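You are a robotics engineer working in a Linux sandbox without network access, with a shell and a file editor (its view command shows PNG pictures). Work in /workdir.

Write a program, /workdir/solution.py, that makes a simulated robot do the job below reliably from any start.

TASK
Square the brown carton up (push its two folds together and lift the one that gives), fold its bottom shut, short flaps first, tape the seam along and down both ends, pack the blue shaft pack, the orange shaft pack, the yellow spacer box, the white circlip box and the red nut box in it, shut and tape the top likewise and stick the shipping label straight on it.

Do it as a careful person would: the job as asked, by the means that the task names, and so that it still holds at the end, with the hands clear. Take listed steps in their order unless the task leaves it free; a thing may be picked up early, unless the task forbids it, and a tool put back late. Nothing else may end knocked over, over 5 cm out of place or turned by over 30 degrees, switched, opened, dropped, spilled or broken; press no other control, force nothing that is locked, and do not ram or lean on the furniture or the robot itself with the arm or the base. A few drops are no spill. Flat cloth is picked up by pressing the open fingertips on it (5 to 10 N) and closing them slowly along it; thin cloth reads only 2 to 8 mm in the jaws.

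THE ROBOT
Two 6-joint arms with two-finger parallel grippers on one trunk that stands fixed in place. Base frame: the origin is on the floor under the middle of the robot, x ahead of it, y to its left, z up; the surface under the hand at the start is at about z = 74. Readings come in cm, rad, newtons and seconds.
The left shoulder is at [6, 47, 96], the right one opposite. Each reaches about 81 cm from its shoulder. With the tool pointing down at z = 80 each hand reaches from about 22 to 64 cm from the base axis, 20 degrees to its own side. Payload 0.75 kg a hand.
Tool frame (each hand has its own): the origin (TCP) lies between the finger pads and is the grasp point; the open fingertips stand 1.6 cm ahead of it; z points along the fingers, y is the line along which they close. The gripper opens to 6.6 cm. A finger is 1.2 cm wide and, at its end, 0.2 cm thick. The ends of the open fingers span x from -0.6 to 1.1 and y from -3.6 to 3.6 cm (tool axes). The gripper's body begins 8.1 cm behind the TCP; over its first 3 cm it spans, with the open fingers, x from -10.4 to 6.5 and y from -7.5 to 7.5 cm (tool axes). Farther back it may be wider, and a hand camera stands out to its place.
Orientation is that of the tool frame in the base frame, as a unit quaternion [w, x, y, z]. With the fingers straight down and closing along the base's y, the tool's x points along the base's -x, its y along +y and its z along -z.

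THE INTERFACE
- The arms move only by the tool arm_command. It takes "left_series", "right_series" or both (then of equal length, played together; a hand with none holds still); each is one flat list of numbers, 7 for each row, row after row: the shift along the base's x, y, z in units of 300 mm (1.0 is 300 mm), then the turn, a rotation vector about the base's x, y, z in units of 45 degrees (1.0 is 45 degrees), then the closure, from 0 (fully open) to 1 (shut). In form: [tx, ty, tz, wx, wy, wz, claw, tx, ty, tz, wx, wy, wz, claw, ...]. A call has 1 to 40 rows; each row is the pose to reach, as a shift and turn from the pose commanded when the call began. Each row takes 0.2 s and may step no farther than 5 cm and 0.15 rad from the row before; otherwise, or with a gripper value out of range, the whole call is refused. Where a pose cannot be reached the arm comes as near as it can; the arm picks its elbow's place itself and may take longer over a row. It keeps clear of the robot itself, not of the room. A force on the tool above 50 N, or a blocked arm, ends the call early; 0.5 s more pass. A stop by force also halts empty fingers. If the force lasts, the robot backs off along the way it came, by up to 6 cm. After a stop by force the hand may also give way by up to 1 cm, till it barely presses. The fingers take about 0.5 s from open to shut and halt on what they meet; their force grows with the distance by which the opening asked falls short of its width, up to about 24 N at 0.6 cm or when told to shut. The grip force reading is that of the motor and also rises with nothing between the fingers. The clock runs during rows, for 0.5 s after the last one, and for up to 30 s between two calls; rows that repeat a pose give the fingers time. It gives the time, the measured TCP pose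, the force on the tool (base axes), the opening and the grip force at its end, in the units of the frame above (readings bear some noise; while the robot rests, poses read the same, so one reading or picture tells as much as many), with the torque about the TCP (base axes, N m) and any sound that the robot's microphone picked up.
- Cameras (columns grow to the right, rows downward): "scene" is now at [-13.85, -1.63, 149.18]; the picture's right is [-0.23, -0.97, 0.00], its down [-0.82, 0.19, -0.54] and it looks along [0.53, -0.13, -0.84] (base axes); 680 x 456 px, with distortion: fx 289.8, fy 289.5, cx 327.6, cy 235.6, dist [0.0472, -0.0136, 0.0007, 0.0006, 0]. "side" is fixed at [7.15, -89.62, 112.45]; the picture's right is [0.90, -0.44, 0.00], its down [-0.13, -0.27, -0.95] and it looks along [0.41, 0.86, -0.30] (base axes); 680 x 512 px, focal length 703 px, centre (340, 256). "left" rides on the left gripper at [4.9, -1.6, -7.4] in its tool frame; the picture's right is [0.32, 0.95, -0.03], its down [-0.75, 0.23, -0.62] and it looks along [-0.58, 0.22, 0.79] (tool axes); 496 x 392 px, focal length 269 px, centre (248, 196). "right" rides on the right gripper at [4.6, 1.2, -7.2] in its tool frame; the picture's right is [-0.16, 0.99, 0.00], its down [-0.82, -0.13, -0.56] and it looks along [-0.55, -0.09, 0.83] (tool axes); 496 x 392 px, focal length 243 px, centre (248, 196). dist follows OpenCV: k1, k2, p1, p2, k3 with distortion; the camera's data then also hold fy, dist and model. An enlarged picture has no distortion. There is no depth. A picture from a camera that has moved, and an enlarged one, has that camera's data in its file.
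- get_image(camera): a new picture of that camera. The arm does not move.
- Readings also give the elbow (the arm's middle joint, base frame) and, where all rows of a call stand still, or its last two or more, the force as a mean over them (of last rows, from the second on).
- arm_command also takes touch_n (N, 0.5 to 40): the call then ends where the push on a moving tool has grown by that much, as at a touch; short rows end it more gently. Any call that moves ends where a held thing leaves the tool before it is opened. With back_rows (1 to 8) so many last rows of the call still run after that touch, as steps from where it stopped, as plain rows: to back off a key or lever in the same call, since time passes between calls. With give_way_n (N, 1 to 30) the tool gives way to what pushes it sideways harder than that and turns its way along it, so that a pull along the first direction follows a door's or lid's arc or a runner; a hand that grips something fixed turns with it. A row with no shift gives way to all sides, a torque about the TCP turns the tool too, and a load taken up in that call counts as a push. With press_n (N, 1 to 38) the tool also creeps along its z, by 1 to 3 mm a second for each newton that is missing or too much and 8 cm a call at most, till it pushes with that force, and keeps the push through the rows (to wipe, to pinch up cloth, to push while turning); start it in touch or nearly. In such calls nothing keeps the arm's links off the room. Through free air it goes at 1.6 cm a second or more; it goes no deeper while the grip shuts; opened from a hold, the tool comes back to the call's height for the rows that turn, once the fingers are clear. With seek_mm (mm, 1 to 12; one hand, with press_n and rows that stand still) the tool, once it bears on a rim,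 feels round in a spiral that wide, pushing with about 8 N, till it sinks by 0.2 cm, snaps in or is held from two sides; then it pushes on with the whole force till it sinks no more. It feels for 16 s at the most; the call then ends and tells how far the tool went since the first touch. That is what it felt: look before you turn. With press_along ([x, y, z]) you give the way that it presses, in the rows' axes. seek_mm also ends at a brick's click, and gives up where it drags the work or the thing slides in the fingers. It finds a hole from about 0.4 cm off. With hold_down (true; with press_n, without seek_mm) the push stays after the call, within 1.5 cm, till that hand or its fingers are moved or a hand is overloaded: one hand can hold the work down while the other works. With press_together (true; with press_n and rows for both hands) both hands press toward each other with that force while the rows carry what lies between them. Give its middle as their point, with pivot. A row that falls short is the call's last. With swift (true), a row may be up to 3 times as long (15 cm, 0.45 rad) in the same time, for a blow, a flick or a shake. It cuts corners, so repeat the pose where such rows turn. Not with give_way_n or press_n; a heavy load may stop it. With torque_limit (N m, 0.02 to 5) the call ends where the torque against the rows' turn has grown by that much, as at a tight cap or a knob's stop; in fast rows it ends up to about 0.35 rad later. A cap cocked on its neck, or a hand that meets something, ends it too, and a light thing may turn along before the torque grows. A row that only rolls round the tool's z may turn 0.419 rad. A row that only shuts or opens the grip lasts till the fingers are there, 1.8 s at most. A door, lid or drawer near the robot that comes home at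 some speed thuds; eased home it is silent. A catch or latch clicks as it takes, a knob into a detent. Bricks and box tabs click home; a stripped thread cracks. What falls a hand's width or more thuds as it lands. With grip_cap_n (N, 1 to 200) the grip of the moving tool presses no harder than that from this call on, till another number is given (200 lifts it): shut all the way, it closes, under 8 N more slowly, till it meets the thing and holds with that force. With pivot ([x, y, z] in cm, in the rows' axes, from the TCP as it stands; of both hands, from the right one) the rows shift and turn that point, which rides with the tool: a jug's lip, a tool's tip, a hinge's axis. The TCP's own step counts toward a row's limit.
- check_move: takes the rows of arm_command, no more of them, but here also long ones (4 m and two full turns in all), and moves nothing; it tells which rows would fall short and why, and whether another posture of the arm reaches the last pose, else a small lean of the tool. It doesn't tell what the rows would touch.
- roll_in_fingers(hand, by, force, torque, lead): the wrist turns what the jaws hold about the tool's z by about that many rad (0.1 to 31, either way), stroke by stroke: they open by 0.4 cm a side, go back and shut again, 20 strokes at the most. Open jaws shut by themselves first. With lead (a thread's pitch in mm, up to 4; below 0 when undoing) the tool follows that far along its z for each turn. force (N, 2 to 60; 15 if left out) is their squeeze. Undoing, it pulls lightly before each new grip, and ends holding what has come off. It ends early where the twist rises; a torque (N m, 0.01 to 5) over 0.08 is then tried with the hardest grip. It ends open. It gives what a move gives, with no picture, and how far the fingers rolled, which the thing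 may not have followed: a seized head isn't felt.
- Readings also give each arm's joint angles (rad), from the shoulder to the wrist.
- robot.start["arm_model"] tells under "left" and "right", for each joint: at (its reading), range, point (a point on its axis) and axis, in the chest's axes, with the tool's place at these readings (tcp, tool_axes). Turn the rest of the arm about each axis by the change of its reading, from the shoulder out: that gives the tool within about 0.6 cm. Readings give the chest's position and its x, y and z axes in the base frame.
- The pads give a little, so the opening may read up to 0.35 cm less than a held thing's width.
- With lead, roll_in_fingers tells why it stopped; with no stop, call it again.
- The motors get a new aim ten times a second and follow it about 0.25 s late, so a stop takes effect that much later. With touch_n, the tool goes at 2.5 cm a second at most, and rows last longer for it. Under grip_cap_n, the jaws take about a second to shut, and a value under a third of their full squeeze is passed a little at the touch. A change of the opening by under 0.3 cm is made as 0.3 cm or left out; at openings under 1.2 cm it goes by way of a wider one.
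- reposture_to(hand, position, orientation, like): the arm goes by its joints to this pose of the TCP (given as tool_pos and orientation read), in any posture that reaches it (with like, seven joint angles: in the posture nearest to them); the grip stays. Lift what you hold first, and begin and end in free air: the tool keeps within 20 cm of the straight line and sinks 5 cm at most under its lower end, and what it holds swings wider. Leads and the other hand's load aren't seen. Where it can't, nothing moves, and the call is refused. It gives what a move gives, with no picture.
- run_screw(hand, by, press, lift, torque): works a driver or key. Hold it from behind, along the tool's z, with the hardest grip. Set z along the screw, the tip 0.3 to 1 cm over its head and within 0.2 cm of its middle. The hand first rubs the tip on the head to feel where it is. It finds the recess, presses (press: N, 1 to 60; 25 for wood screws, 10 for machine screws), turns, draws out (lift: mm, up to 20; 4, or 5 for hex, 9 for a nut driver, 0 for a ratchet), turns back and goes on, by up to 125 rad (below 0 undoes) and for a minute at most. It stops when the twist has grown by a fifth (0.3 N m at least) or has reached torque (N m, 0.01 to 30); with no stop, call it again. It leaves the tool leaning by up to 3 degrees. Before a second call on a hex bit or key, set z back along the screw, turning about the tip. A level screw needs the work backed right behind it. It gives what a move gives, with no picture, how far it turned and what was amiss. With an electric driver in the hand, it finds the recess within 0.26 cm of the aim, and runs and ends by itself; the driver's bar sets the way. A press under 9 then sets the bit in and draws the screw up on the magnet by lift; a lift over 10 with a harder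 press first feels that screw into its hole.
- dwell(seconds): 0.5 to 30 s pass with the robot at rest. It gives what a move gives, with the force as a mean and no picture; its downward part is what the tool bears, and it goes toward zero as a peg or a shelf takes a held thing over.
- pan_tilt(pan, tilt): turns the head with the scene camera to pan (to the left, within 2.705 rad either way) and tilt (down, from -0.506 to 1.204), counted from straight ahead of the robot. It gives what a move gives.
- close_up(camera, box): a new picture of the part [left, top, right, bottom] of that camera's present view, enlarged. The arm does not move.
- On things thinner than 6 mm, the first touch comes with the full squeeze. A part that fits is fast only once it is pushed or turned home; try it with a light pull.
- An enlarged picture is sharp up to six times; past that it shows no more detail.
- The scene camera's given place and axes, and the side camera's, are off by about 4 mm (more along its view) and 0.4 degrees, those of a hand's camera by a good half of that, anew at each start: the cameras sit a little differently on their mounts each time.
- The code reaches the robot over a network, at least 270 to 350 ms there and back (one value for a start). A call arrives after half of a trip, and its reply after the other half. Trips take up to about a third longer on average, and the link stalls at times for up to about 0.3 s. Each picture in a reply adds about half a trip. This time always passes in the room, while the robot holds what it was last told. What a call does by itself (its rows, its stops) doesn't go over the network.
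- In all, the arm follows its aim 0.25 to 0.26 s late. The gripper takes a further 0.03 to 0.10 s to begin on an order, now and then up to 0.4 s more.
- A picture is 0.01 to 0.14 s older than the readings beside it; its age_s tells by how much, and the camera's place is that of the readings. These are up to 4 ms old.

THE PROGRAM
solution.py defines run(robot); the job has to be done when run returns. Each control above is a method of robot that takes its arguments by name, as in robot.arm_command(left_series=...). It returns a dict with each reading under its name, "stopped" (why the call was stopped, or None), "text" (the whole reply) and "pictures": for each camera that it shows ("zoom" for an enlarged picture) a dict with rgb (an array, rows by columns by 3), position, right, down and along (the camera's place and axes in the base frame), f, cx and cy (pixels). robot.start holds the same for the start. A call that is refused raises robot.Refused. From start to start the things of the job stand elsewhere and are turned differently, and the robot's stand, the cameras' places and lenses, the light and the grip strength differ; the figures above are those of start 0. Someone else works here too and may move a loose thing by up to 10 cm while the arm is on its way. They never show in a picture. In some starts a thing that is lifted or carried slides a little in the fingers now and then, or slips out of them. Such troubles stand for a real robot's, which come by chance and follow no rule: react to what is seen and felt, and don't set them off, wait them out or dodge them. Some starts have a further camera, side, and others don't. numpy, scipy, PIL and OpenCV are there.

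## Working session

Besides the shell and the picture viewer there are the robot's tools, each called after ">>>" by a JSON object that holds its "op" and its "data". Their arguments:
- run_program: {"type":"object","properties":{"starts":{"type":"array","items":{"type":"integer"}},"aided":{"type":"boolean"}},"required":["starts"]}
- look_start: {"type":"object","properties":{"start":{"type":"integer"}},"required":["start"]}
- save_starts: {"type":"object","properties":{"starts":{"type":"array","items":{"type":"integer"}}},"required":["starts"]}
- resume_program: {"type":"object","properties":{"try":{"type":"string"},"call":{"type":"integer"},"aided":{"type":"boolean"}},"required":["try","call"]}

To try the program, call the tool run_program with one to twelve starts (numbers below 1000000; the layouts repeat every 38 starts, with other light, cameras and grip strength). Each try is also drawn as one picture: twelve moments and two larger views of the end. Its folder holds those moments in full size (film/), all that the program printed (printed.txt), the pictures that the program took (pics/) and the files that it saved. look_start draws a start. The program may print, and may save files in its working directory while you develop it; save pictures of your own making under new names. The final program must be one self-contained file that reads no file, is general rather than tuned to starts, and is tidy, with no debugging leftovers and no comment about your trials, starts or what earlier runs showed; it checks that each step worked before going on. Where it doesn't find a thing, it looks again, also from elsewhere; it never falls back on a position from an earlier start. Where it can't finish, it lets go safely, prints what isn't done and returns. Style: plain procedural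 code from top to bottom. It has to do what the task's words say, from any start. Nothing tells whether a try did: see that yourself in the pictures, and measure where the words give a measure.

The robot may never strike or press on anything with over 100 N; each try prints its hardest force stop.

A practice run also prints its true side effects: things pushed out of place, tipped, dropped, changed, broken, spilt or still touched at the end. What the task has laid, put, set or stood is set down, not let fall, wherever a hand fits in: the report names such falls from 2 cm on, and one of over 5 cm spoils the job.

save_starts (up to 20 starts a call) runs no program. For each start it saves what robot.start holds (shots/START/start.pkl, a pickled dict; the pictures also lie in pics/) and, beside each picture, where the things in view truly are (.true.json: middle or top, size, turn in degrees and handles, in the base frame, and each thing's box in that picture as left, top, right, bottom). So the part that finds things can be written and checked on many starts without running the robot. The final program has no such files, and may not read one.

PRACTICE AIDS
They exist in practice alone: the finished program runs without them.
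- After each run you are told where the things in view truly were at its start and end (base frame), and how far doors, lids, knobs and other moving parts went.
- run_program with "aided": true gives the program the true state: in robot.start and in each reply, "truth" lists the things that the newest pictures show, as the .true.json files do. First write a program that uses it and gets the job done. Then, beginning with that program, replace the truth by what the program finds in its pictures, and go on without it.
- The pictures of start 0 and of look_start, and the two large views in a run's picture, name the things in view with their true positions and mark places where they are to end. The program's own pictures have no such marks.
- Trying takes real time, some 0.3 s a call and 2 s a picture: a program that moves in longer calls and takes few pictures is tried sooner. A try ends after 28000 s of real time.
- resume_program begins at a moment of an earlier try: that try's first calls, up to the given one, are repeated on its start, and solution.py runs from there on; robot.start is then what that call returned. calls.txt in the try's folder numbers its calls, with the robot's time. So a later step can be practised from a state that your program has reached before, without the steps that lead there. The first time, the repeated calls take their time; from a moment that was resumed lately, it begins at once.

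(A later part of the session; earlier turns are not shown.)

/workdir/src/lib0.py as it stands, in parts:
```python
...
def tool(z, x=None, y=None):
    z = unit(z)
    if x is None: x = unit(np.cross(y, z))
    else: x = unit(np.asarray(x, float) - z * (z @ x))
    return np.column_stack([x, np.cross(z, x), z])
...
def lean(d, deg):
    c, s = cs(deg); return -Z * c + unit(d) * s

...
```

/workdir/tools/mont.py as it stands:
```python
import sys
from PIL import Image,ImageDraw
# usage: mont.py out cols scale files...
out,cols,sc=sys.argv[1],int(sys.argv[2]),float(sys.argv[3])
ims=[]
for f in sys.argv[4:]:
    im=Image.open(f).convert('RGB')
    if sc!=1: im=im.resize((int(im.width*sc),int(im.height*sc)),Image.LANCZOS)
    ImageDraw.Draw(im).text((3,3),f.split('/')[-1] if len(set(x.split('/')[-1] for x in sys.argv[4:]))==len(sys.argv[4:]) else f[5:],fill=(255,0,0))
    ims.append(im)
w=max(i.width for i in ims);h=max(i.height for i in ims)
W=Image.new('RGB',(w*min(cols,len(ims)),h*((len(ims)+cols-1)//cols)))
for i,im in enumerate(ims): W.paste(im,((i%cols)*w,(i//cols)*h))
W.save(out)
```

View /workdir/v/a.png

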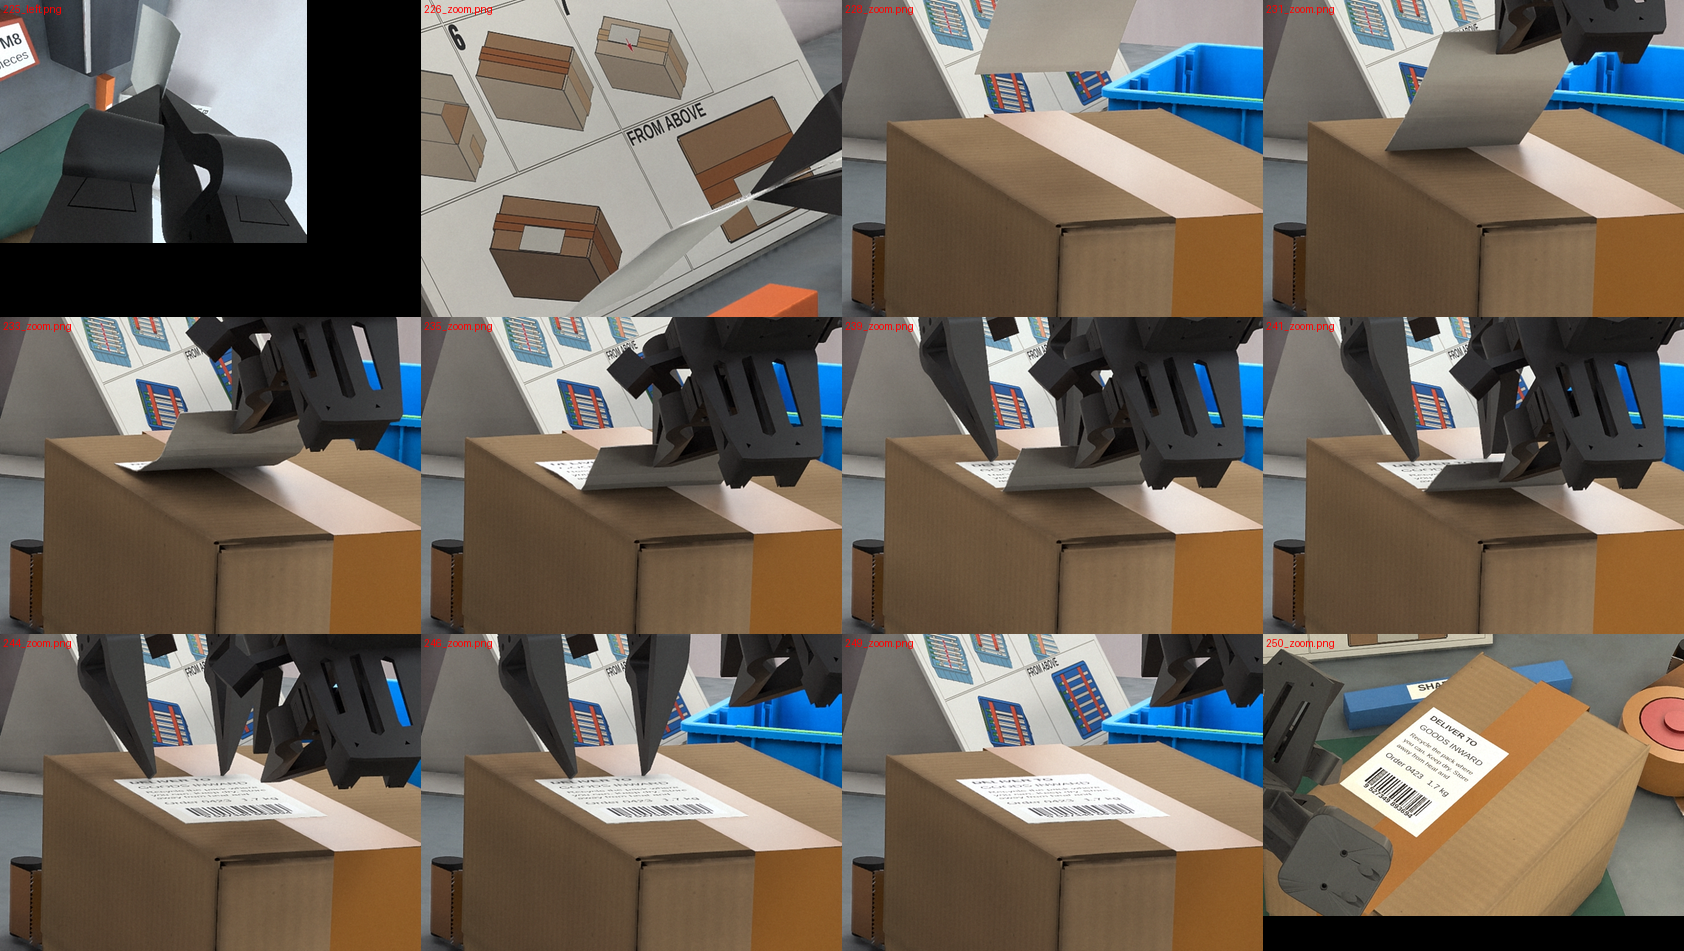

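```bash
cd /workdir
ls tools exp | tr '\n' ' '; cat tools/cal2.py; ls runs/010_start20 runs/010_start20/pics | head -30; ls runs/010_start20/pics | wc -l
```

```text
exp: e1.py e10.py e11.py e12.py e13.py e14.py e15.py e16.py e17.py e18.py e19.py e2.py e20.py e21.py e22.py e23.py e24.py e25.py e26.py e27.py e28.py e29.py e3.py e30.py e31.py e32.py e33.py e34.py e35.py e36.py e37.py e38.py e39.py e4.py e40.py e41.py e42.py e43.py e44.py e45.py e46.py e47.py e48.py e49.py e5.py e50.py e6.py e7.py e8.py e9.py  tools: cal1.py cal2.py dry.py fitk.py geo.py last.sh lay.py mk.py mont.py scan.py tq.py exec(open('/workdir/tools/cal1.py').read().split('for f in sorted')[0])
from scipy.optimize import least_squares
for f in sorted(glob.glob('/workdir/runs/023*/cal.txt')):
    D=[json.loads(l) for l in open(f)]
    for h in HANDS:
        d=[r for r in D if r[0]==h and r[7] and r[9]>3]
        if len(d)<10: continue
        Q=np.array([r[1] for r in d]); C=np.array([r[4] for r in d])
        def rel(x):
            o=[]
            for q,c in zip(Q,C):
                p,R=fk(h,q+np.r_[x[:5],0]); B=Rot.from_rotvec([x[8],x[9],0]).as_matrix(); p=shoulder(h)+B@(p-shoulder(h))+x[5:8]; o.append((B@R).T@(c-p))
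            return np.array(o)
        r=least_squares(lambda x:np.r_[np.diff(rel(x),axis=0).ravel(),x*[.5,.5,.5,.5,.5,.02,.02,.02,1,1]],np.zeros(10),loss='cauchy',f_scale=0.07)
        print(f,h,np.degrees(r.x[:5]),r.x[5:8],np.degrees(r.x[8:]))
        o=rel(r.x)
        for k in range(3): print('   ',' '.join('%.1f'%v for v in o[:,k]))
        def ang(y):
            o=[]
            for k,rr in enumerate(d):
                R=Rot.from_rotvec([r.x[8],r.x[9],0]).as_matrix()@fk(h,np.array(rr[1])+np.r_[r.x[:5],y[0]])[1]@ry(y[1]+y[2]*k/45)
                o+=[((np.degrees(np.arctan2(R[1,0],R[0,0]))-rr[5]+90)%180-90)*np.hypot(R[0,0],R[1,0]),np.degrees(np.arccos(-R[2,2]))-rr[6]]
            return np.array(o)
        a=least_squares(ang,np.zeros(3),loss='cauchy'); print('  j6',np.degrees(a.x),np.median(abs(a.fun)))
runs/010_start20:
calls.txt
film
film.png
joints.txt
log.txt
pics
printed.txt
solution.py

runs/010_start20/pics:
000_left.json
000_left.png
000_right.json
000_right.png
000_scene.json
000_scene.png
000_side.json
000_side.png
8
```

```bash
cd /workdir && python3 tools/mont.py v/a.png 3 0.85 $(for s in 0 4 9 15 19 23 27 33 36; do ls shots/$s/pics/*scene.png; done); cat shots/4/pics/*scene.json | head -c 900; echo; cat runs/060*/pics/250_zoom.json | head -c 900
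```

```text
{"position": [-13.61, 0.56, 149.27], "right": [0.0798, -0.9968, 0.0], "down": [-0.8315, -0.0666, -0.5515], "along": [0.5498, 0.044, -0.8342], "f": 305.4, "cx": 327.5, "cy": 232.1, "fy": 304.6, "dist": [0.0172, 0.0037, -0.0004, 0.0007, 0], "model": "radial", "age_s": 0.017}
{"position": [-12.85, -0.79, 150.29], "right": [-0.1, -0.995, 0.0], "down": [-0.7478, 0.0751, -0.6596], "along": [0.6563, -0.0659, -0.7516], "f": 1640.7, "cx": 93.2, "cy": 232.9, "age_s": 0.022}
```

View /workdir/v/a.png

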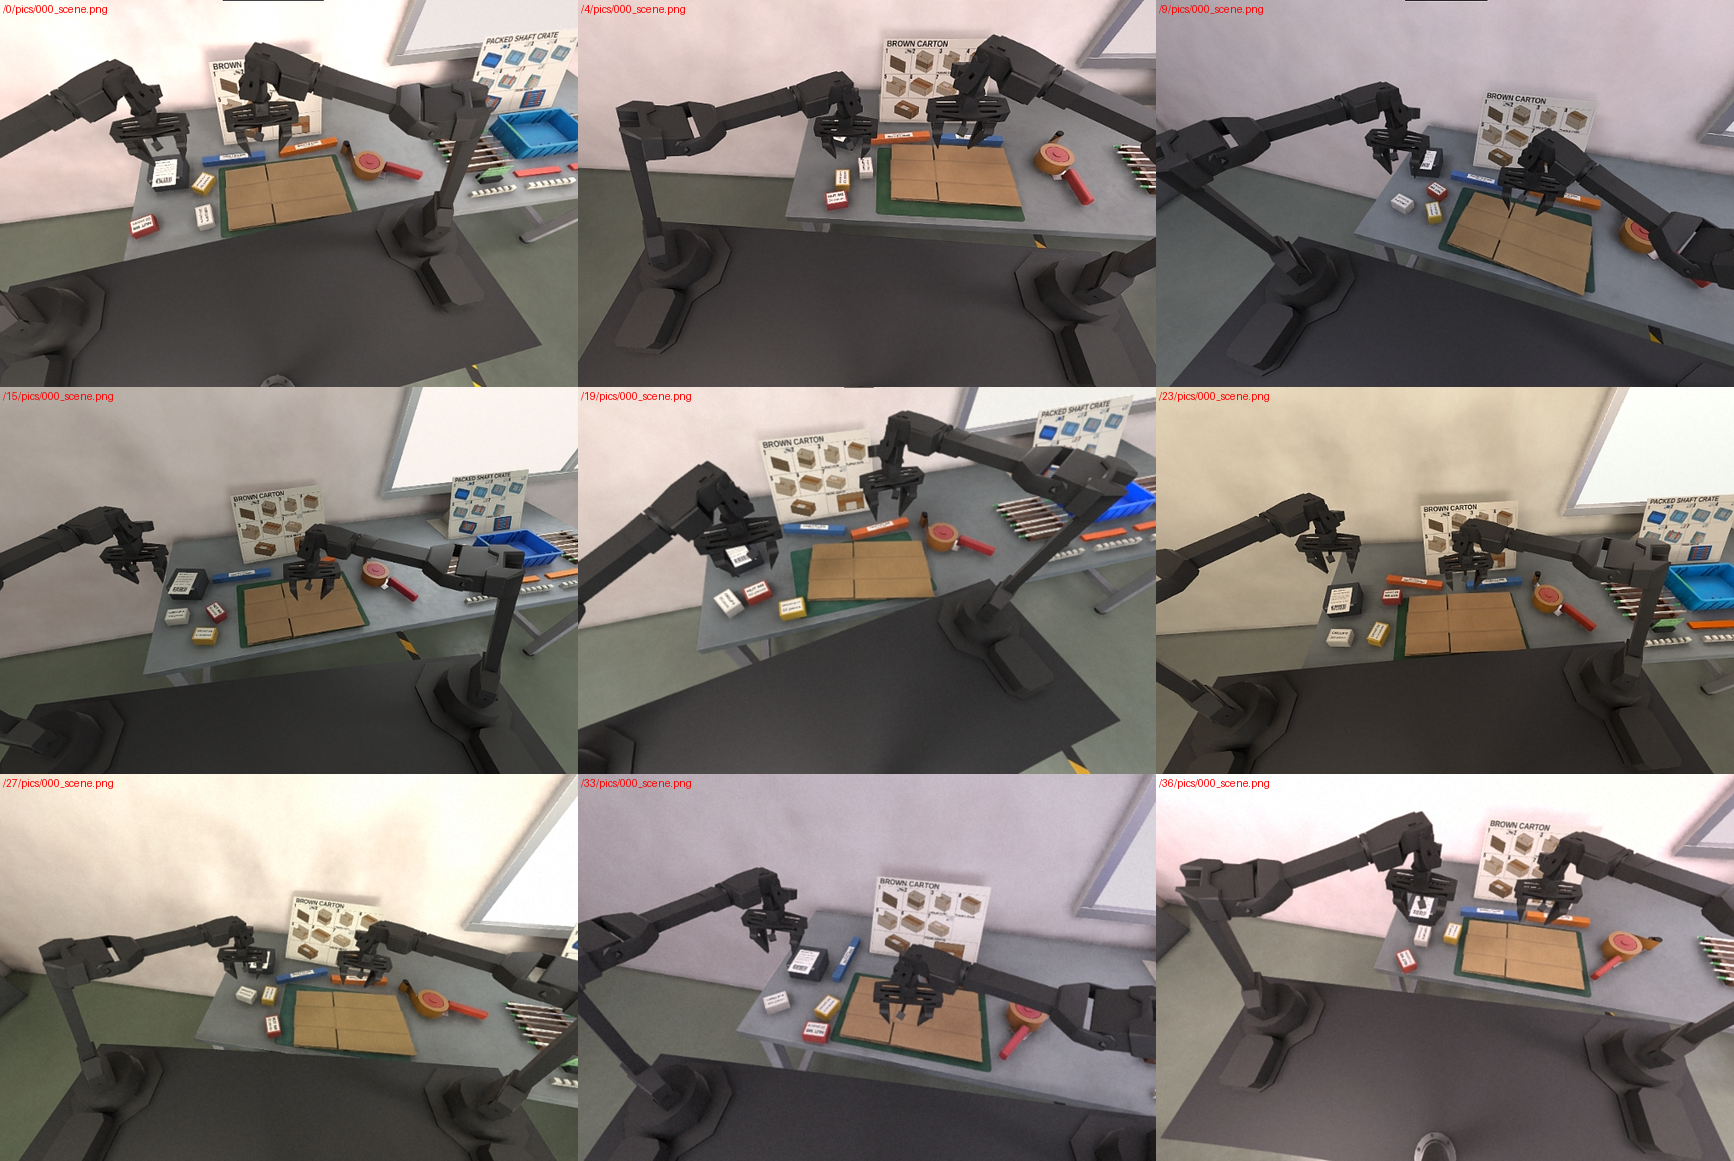

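```bash
cd /workdir && for e in 23 24 38 39; do echo "## e$e"; cat exp/e$e.py; done; grep -h "carton\|^push\|^lift" runs/02[78]_start21/log.txt | cut -c1-200 | head -30
```

```text
## e23
def square():
    call('pan_tilt',pan=-0.1,tilt=0.85); image('scene')
    c=S['truth']['brown carton']; C=np.array(c['centre']); C[2]-=0.2
    u=rot(Z,c['yaw'])@X; w=np.cross(Z,u)
    S.update(C=C,u=u,w=w)
    def RL(t): return tool(lean(u,t),x=u)
    def RR(t): return tool(lean(-u,t),x=-u)
    pl=C-15.0*u; pr=C+31*u
    go(left=[tip_at(pl+12*Z,RL(22),0.5),tip_at(pl+2*Z,RL(22))],right=[tip_at(pr+12*Z,RR(22),0.5),tip_at(pr+2*Z,RR(22))],step=3)
    go(left=tip_at(pl-0.2*Z,RL(22)),right=tip_at(pr-0.2*Z,RR(22)),step=0.6); gap('down')
    zr=tip('right')[2]-C[2]; zl=tip('left')[2]-C[2]
    go(right=tip_at(pr+(zr+0.5)*Z,RR(22)),left=tip_at(pl+(zl+0.1)*Z,RL(22)))
    go(right=(want('right')-2*u,),left=(want('left')+2*u,),step=0.5); gap('push')
    H=C+((tip('right')-C)@u-16.4)*u+(zr+0.23)*Z
    go(right=(want('right')-0.5*u+4*Z,),step=0.5); gap('lift')
    l0,r0=want('left'),want('right'); ckpt()
    for k in range(1,6):
        if wall()>8: break
        go(right=(r0-0.7*k*u,),left=(l0+0.5*k*u,),step=0.5); gap('push')
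    else: return
    go(right=(r0,),left=(l0,),step=0.5)
    def arc(ph,dz=0.6):
        c,s=cs(ph); R=RR(22)
        return tip_at(H+u*(16*c-0.4-1.1*max(c,0))+Z*(16-dz)*s-0.6*R[:,0],R)
    l0=want('left')
    go(right=[arc(p) for p in range(20,46,5)],step=1)
    go(right=[arc(p) for p in range(50,76,5)],left=[(l0-u*k/6,) for k in range(6)],step=1); gap('75')
    l0=tip('left')
    go(left=[tip_at(l0+0.8*Z+0.2*u,RL(22)),tip_at(l0+0.8*Z+0.2*u,RL(32))],step=1)
    go(right=[arc(p,0.8) for p in range(80,91,5)],step=1); gap('90')
    go(left=[(want('left')+1*Z-2*u,),(want('left')+25*Z-12*u,),(want('left')+30*Z-25*u,)])
    if wall()<60: return
    go(right=[arc(p,0.8) for p in range(95,136,5)],step=1); wall()
    go(right=[arc(p,0.2) for p in range(130,104,-5)],step=1)
    go(right=(want('right')+3*Z,)); go(right=(want('right')+10*Z+10*u,)); wall(); ckpt()
    return True
def run(robot):
    begin(robot)
    if not square(): return
    z0=S['C'][2]
    c=S['truth']['brown carton']; u=rot(Z,c['yaw'])@X; w=np.cross(Z,u)
    M=np.array(c['centre'])+8.2*Z+0.8*u
    sg={'left':1,'right':-1}
    def hold(h,M,a,e,d):
        Q=rot(u,a); i=sg[h]*u; co,si=cs(e); R=Q@tool(i*co+w*si,x=-w)
        return tip_at(M+Q@(3.0*Z+0.55*w)-i*(13.9+d+0.6*abs(si)),R,0.15)
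    def both(l,**kw): go(**{h:[hold(h,*x) for x in l] for h in HANDS},**kw)
    def sq(): return sum(-(pose(h)[0]-want(h))@u*sg[h] for h in HANDS)/2
    def rep(a): s=sq(); print(a,'sq',s.round(2),'contact',(d+s).round(2)); wall(); return s
    for h in HANDS: move(h,hold(h,M+18*Z,0,22,6),0)
    d=-1.0
    both([(M,0,22,4),(M,0,22,1)]); both([(M,0,22,d)],step=0.6); d-=1.2-rep('sq')
    both([(M,0,22,d)],step=0.6)
    ckpt()
    M1=np.array([36,M[1]-4,M[2]+8.5])
    both([(M+4*Z,0,22,d),(M1,0,22,d)],step=1.5); rep('lift')
    for a in (30,60,90):
        both([(M1,-a+15,22,d),(M1,-a,22,d)],turn=0.09); s=rep(a)
        if s<0.5: return
        d-=1.2-s
    M2=M1.copy(); M2[2]=z0+13.2
    both([(M2,-90,22,d)],step=1); rep('down')
    both([(M2,-90,22,3)],step=0.7); wall(); image('side')
    ckpt()
## e24
def run(robot):
    begin(robot); cal20(); wall()
    z0=S['C'][2]
    c=S['truth']['brown carton']; u=rot(Z,c['yaw'])@X; w=np.cross(Z,u)
    M=np.array(c['centre'])+8.2*Z+0.6*u
    sg={'left':1,'right':-1}
    def hold(h,M,a,back,claw,yaw=0):
        Q=rot(Z,yaw)@rot(u,a); i=sg[h]*u; R=tool(lean(w,62),x=-Z)
        return tip_at(M+Q@(-9.0*w+1.5*Z-i*13.7-R[:,2]*back),Q@R,claw)
    def both(l,**kw): go(**{h:[hold(h,*x) for x in l] for h in HANDS},**kw)
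    go(right=(want('right')+12*u+3*Z,))
    for h in HANDS: move(h,hold(h,M+14*Z-sg[h]*6*u,0,8,0.2),0)
    both([(M+6*Z,0,8,0.2),(M,0,6,0.2),(M,0,0,0.2)],step=2)
    both([(M,0,0,1)],hold=3); show('pinch'); wall(); image('side'); ckpt()
    M1=np.array([35,-2,M[2]+8.5])
    both([(M+4*Z,0,0,1),(M+8*Z,-25,0,1),(M1,-50,0,1)],step=1.5,turn=0.09); show(); wall(); image('side')
    both([(M1,-90,0,1,3)],step=1.5,turn=0.09); show(); wall(); image('side')
    M2=M1.copy(); M2[2]=z0+13.2
    both([(M2,-90,0,1,3)],step=1); show(); wall(); image('side')
    S['M']=M2
    ckpt()
## e38
def press(h,F):
    for k in range(6):
        if force(h)[2]>F: break
        go(**{h:(want(h)-min(2,(F+3-force(h)[2])/6)*Z,)},step=0.7)
    show('press',[h])
def run(robot):
    begin(robot); M,u=S['M'],S['u']; w=np.cross(Z,u); G["dryframe"]=(M,u,w)
    def gun(*a): return gun_at(M-0.5*w,u,*a)
    press('left',28); M,u,w=see()
    go(right=gun(15,1,-25),step=1)
    for uu in np.arange(14,11.9,-0.5):
        if 'rip' in go(right=gun(uu,1,-25),step=0.5)['text'].split('heard')[-1][:20]: break
    uu-=0.6; go(right=gun(uu,1,-25),step=0.5); gun_rep('in',M,u)
    go(right=gun(uu,5.6,-25),step=0.6); gun_rep('up',M,u)
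    go(right=[gun(uu,6.6,-20),gun(12,6.8,-15),gun(11,5.6,-14),gun(10,5.0,-14)],step=0.5); gun_rep('corner',M,u)
    go(right=gun(-1,5.0,-14),step=1); gun_rep('top',M,u)
    R=tool(lean(u-w,45),y=u+w)
    go(left=[(want('left')+10*Z,),tip_at(M-12*u+16*w+12*Z,R,1)],step=2); ckpt()
    go(right=gun(-5,5.0,-14),step=1)
    go(right=gun(-5,9.3,-14),step=1); swing('right',gun(-5,9.3,0),1,pivot=-S['gun'][1].T@S['gun'][0]); gun_rep('swapped',M,u); print(joints('right'))
    go(right=[gun(-5,5,0),gun(-12,5,0)],step=1); gun_rep('top',M,u); image('side'); ckpt()
    go(left=[tip_at(M-4*u+12*w+8*Z,R,1),tip_at(M-4*u+5.5*w+7*Z,R,1),tip_at(M-4*u+5.5*w+4*Z,R,1)],step=1.5); press('left',28); gun_rep('held',M,u); image('side'); ckpt()
    for a in [(-12,5.3,45),(-13.8,5.3,55),(-13.2,4,65),(-12.6,3.5,68),(-12.6,1,68)]:
        go(right=gun(*a),step=0.6,turn=0.06); gun_rep('last',M,u)
    zoom('side',M-14*u+5*Z,15)
    go(right=gun(-19,1,68),step=1); gun_rep('off',M,u); zoom('side',M-10*u+5*Z,15); ckpt()
## e39
def run(robot):
    begin(robot); M,u=S['M'],S['u']; w=np.cross(Z,u); G["dryframe"]=(M,u,w)
    M,u,w=see(); dw=-0.5
    def gun(*a): return gun_at(M+dw*w,u,*a)
    go(right=gun(-5,5.0,-14),step=1)
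    go(right=gun(-5,9.3,-14),step=1); dw=0.3; swing('right',gun(-5.5,9.3,0),1,pivot=-S['gun'][1].T@S['gun'][0])
    go(right=[gun(-5.5,5,0),gun(-8,5,0)],step=1); gun_rep('top',M,u)
    R=tool(lean(u-w,50),y=u+w)
    go(left=[tip_at(M-3*u+12*w+8*Z,R,1),tip_at(M-3*u+5.5*w+7*Z,R,1),tip_at(M-3*u+5.5*w+5.6*Z,R,1)],step=1.5); lean_on(left=-25*Z); show(); gun_rep('held',M,u); ckpt()
    M,u,w=frame(); dw=0.9
    for a in [(-12,5.2,30),(-14,5.3,50),(-15.3,5.8,62),(-15,4.6,66),(-13.3,4.4,68),(-13.3,1,68)]:
        go(right=gun(*a),step=0.6,turn=0.08); gun_rep('last',M,u)
    image('side')
    go(right=gun(-20,1,68),step=1); gun_rep('off',M,u); lean_on(left=0*Z); go(left=[(want('left')+10*Z+5*w,),([35,25,112],DOWN)])
    go(right=gun(-20,12,60)); zoom('scene',M,20); ckpt()
    p,R=S['gunhome']; go(right=gun(-8,14,10)); swing('right',(p+33*Z,R),0); swing('right',(p+12*Z,R),0); swing('right',(p+0.8*Z,R),1,step=1.5)
    go(right=(None,None,0.2),hold=2); swing('right',(p+14*Z,R),0); go(right=(p+30*Z,)); see(); thing('red tape gun'); ckpt()
push L -14.46 0.36 R 29.91 0.43 dist 44.37 defl -1.43 0.9 F -23.4 14.7 9.6 3.5
lift L -14.46 0.36 R 29.64 4.21 dist 44.27 defl -1.43 1.12 F -22.7 13.8 8.1 -6.3
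10  carton [48.7, -5.5, 74.8] -94.0 5  {'backT': 0.0, 'backwall': 177.4, 'frontB': 0.0, 'frontT': 0.0, 'leftB': 0.0, 'leftT': 0.0, 'leftwall': 2.6}
push L -14.5 0.37 R 29.85 0.5 dist 44.35 defl -1.48 0.84 F -23.3 13.7 9.2 4.4
lift L -13.78 0.38 R 28.63 4.37 dist 42.6 defl -0.77 0.12 F -12.0 7.6 -0.0 -7.0
10  carton [48.6, -6.3, 73.6] -93.0 0  {'backB': 0.0, 'backT': 0.0, 'backwall': 178.0, 'frontB': 0.0, 'frontT': 0.0, 'leftB': 0.0, 'leftT': 0.0, 'leftwall': 2.0}
push L -13.05 0.34 R 27.89 4.38 dist 41.14 defl -0.54 0.08 F -12.7 6.2 1.2 -2.1
12  carton [48.4, -7.0, 73.6] -93.0 0  {'backB': 0.0, 'backT': 0.0, 'backwall': 178.0, 'frontB': 0.0, 'frontT': 0.0, 'leftB': 0.0, 'leftT': 0.0, 'leftwall': 2.0}
push L -12.88 0.37 R 27.25 4.39 dist 40.34 defl -0.86 0.15 F -9.8 5.6 2.5 3.2
14  carton [48.5, -7.2, 73.6] -93.0 0  {'backB': 0.0, 'backT': 0.0, 'backwall': 178.0, 'frontB': 0.0, 'frontT': 0.0, 'leftB': 0.0, 'leftT': 0.0, 'leftwall': 2.0}
push L -12.24 0.31 R 26.48 4.2 dist 38.91 defl -0.72 0.07 F -11.0 5.4 1.7 3.9
16  carton [48.4, -8.0, 73.6] -93.0 0  {'backB': 0.0, 'backT': 0.0, 'backwall': 178.0, 'frontB': 0.0, 'frontT': 0.0, 'leftB': 0.0, 'leftT': 0.0, 'leftwall': 2.0}
push L -11.67 0.4 R 25.81 4.23 dist 37.68 defl -0.66 0.1 F -14.8 7.7 2.3 2.3
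18  carton [48.4, -8.4, 73.6] -93.0 0  {'backB': 0.0, 'backT': 0.0, 'backwall': 178.0, 'frontB': 0.0, 'frontT': 0.0, 'leftB': 0.0, 'leftT': 0.0, 'leftwall': 2.0}
push L -11.34 0.37 R 25.14 4.19 dist 36.68 defl -0.82 0.13 F -14.8 8.3 3.4 3.3
```

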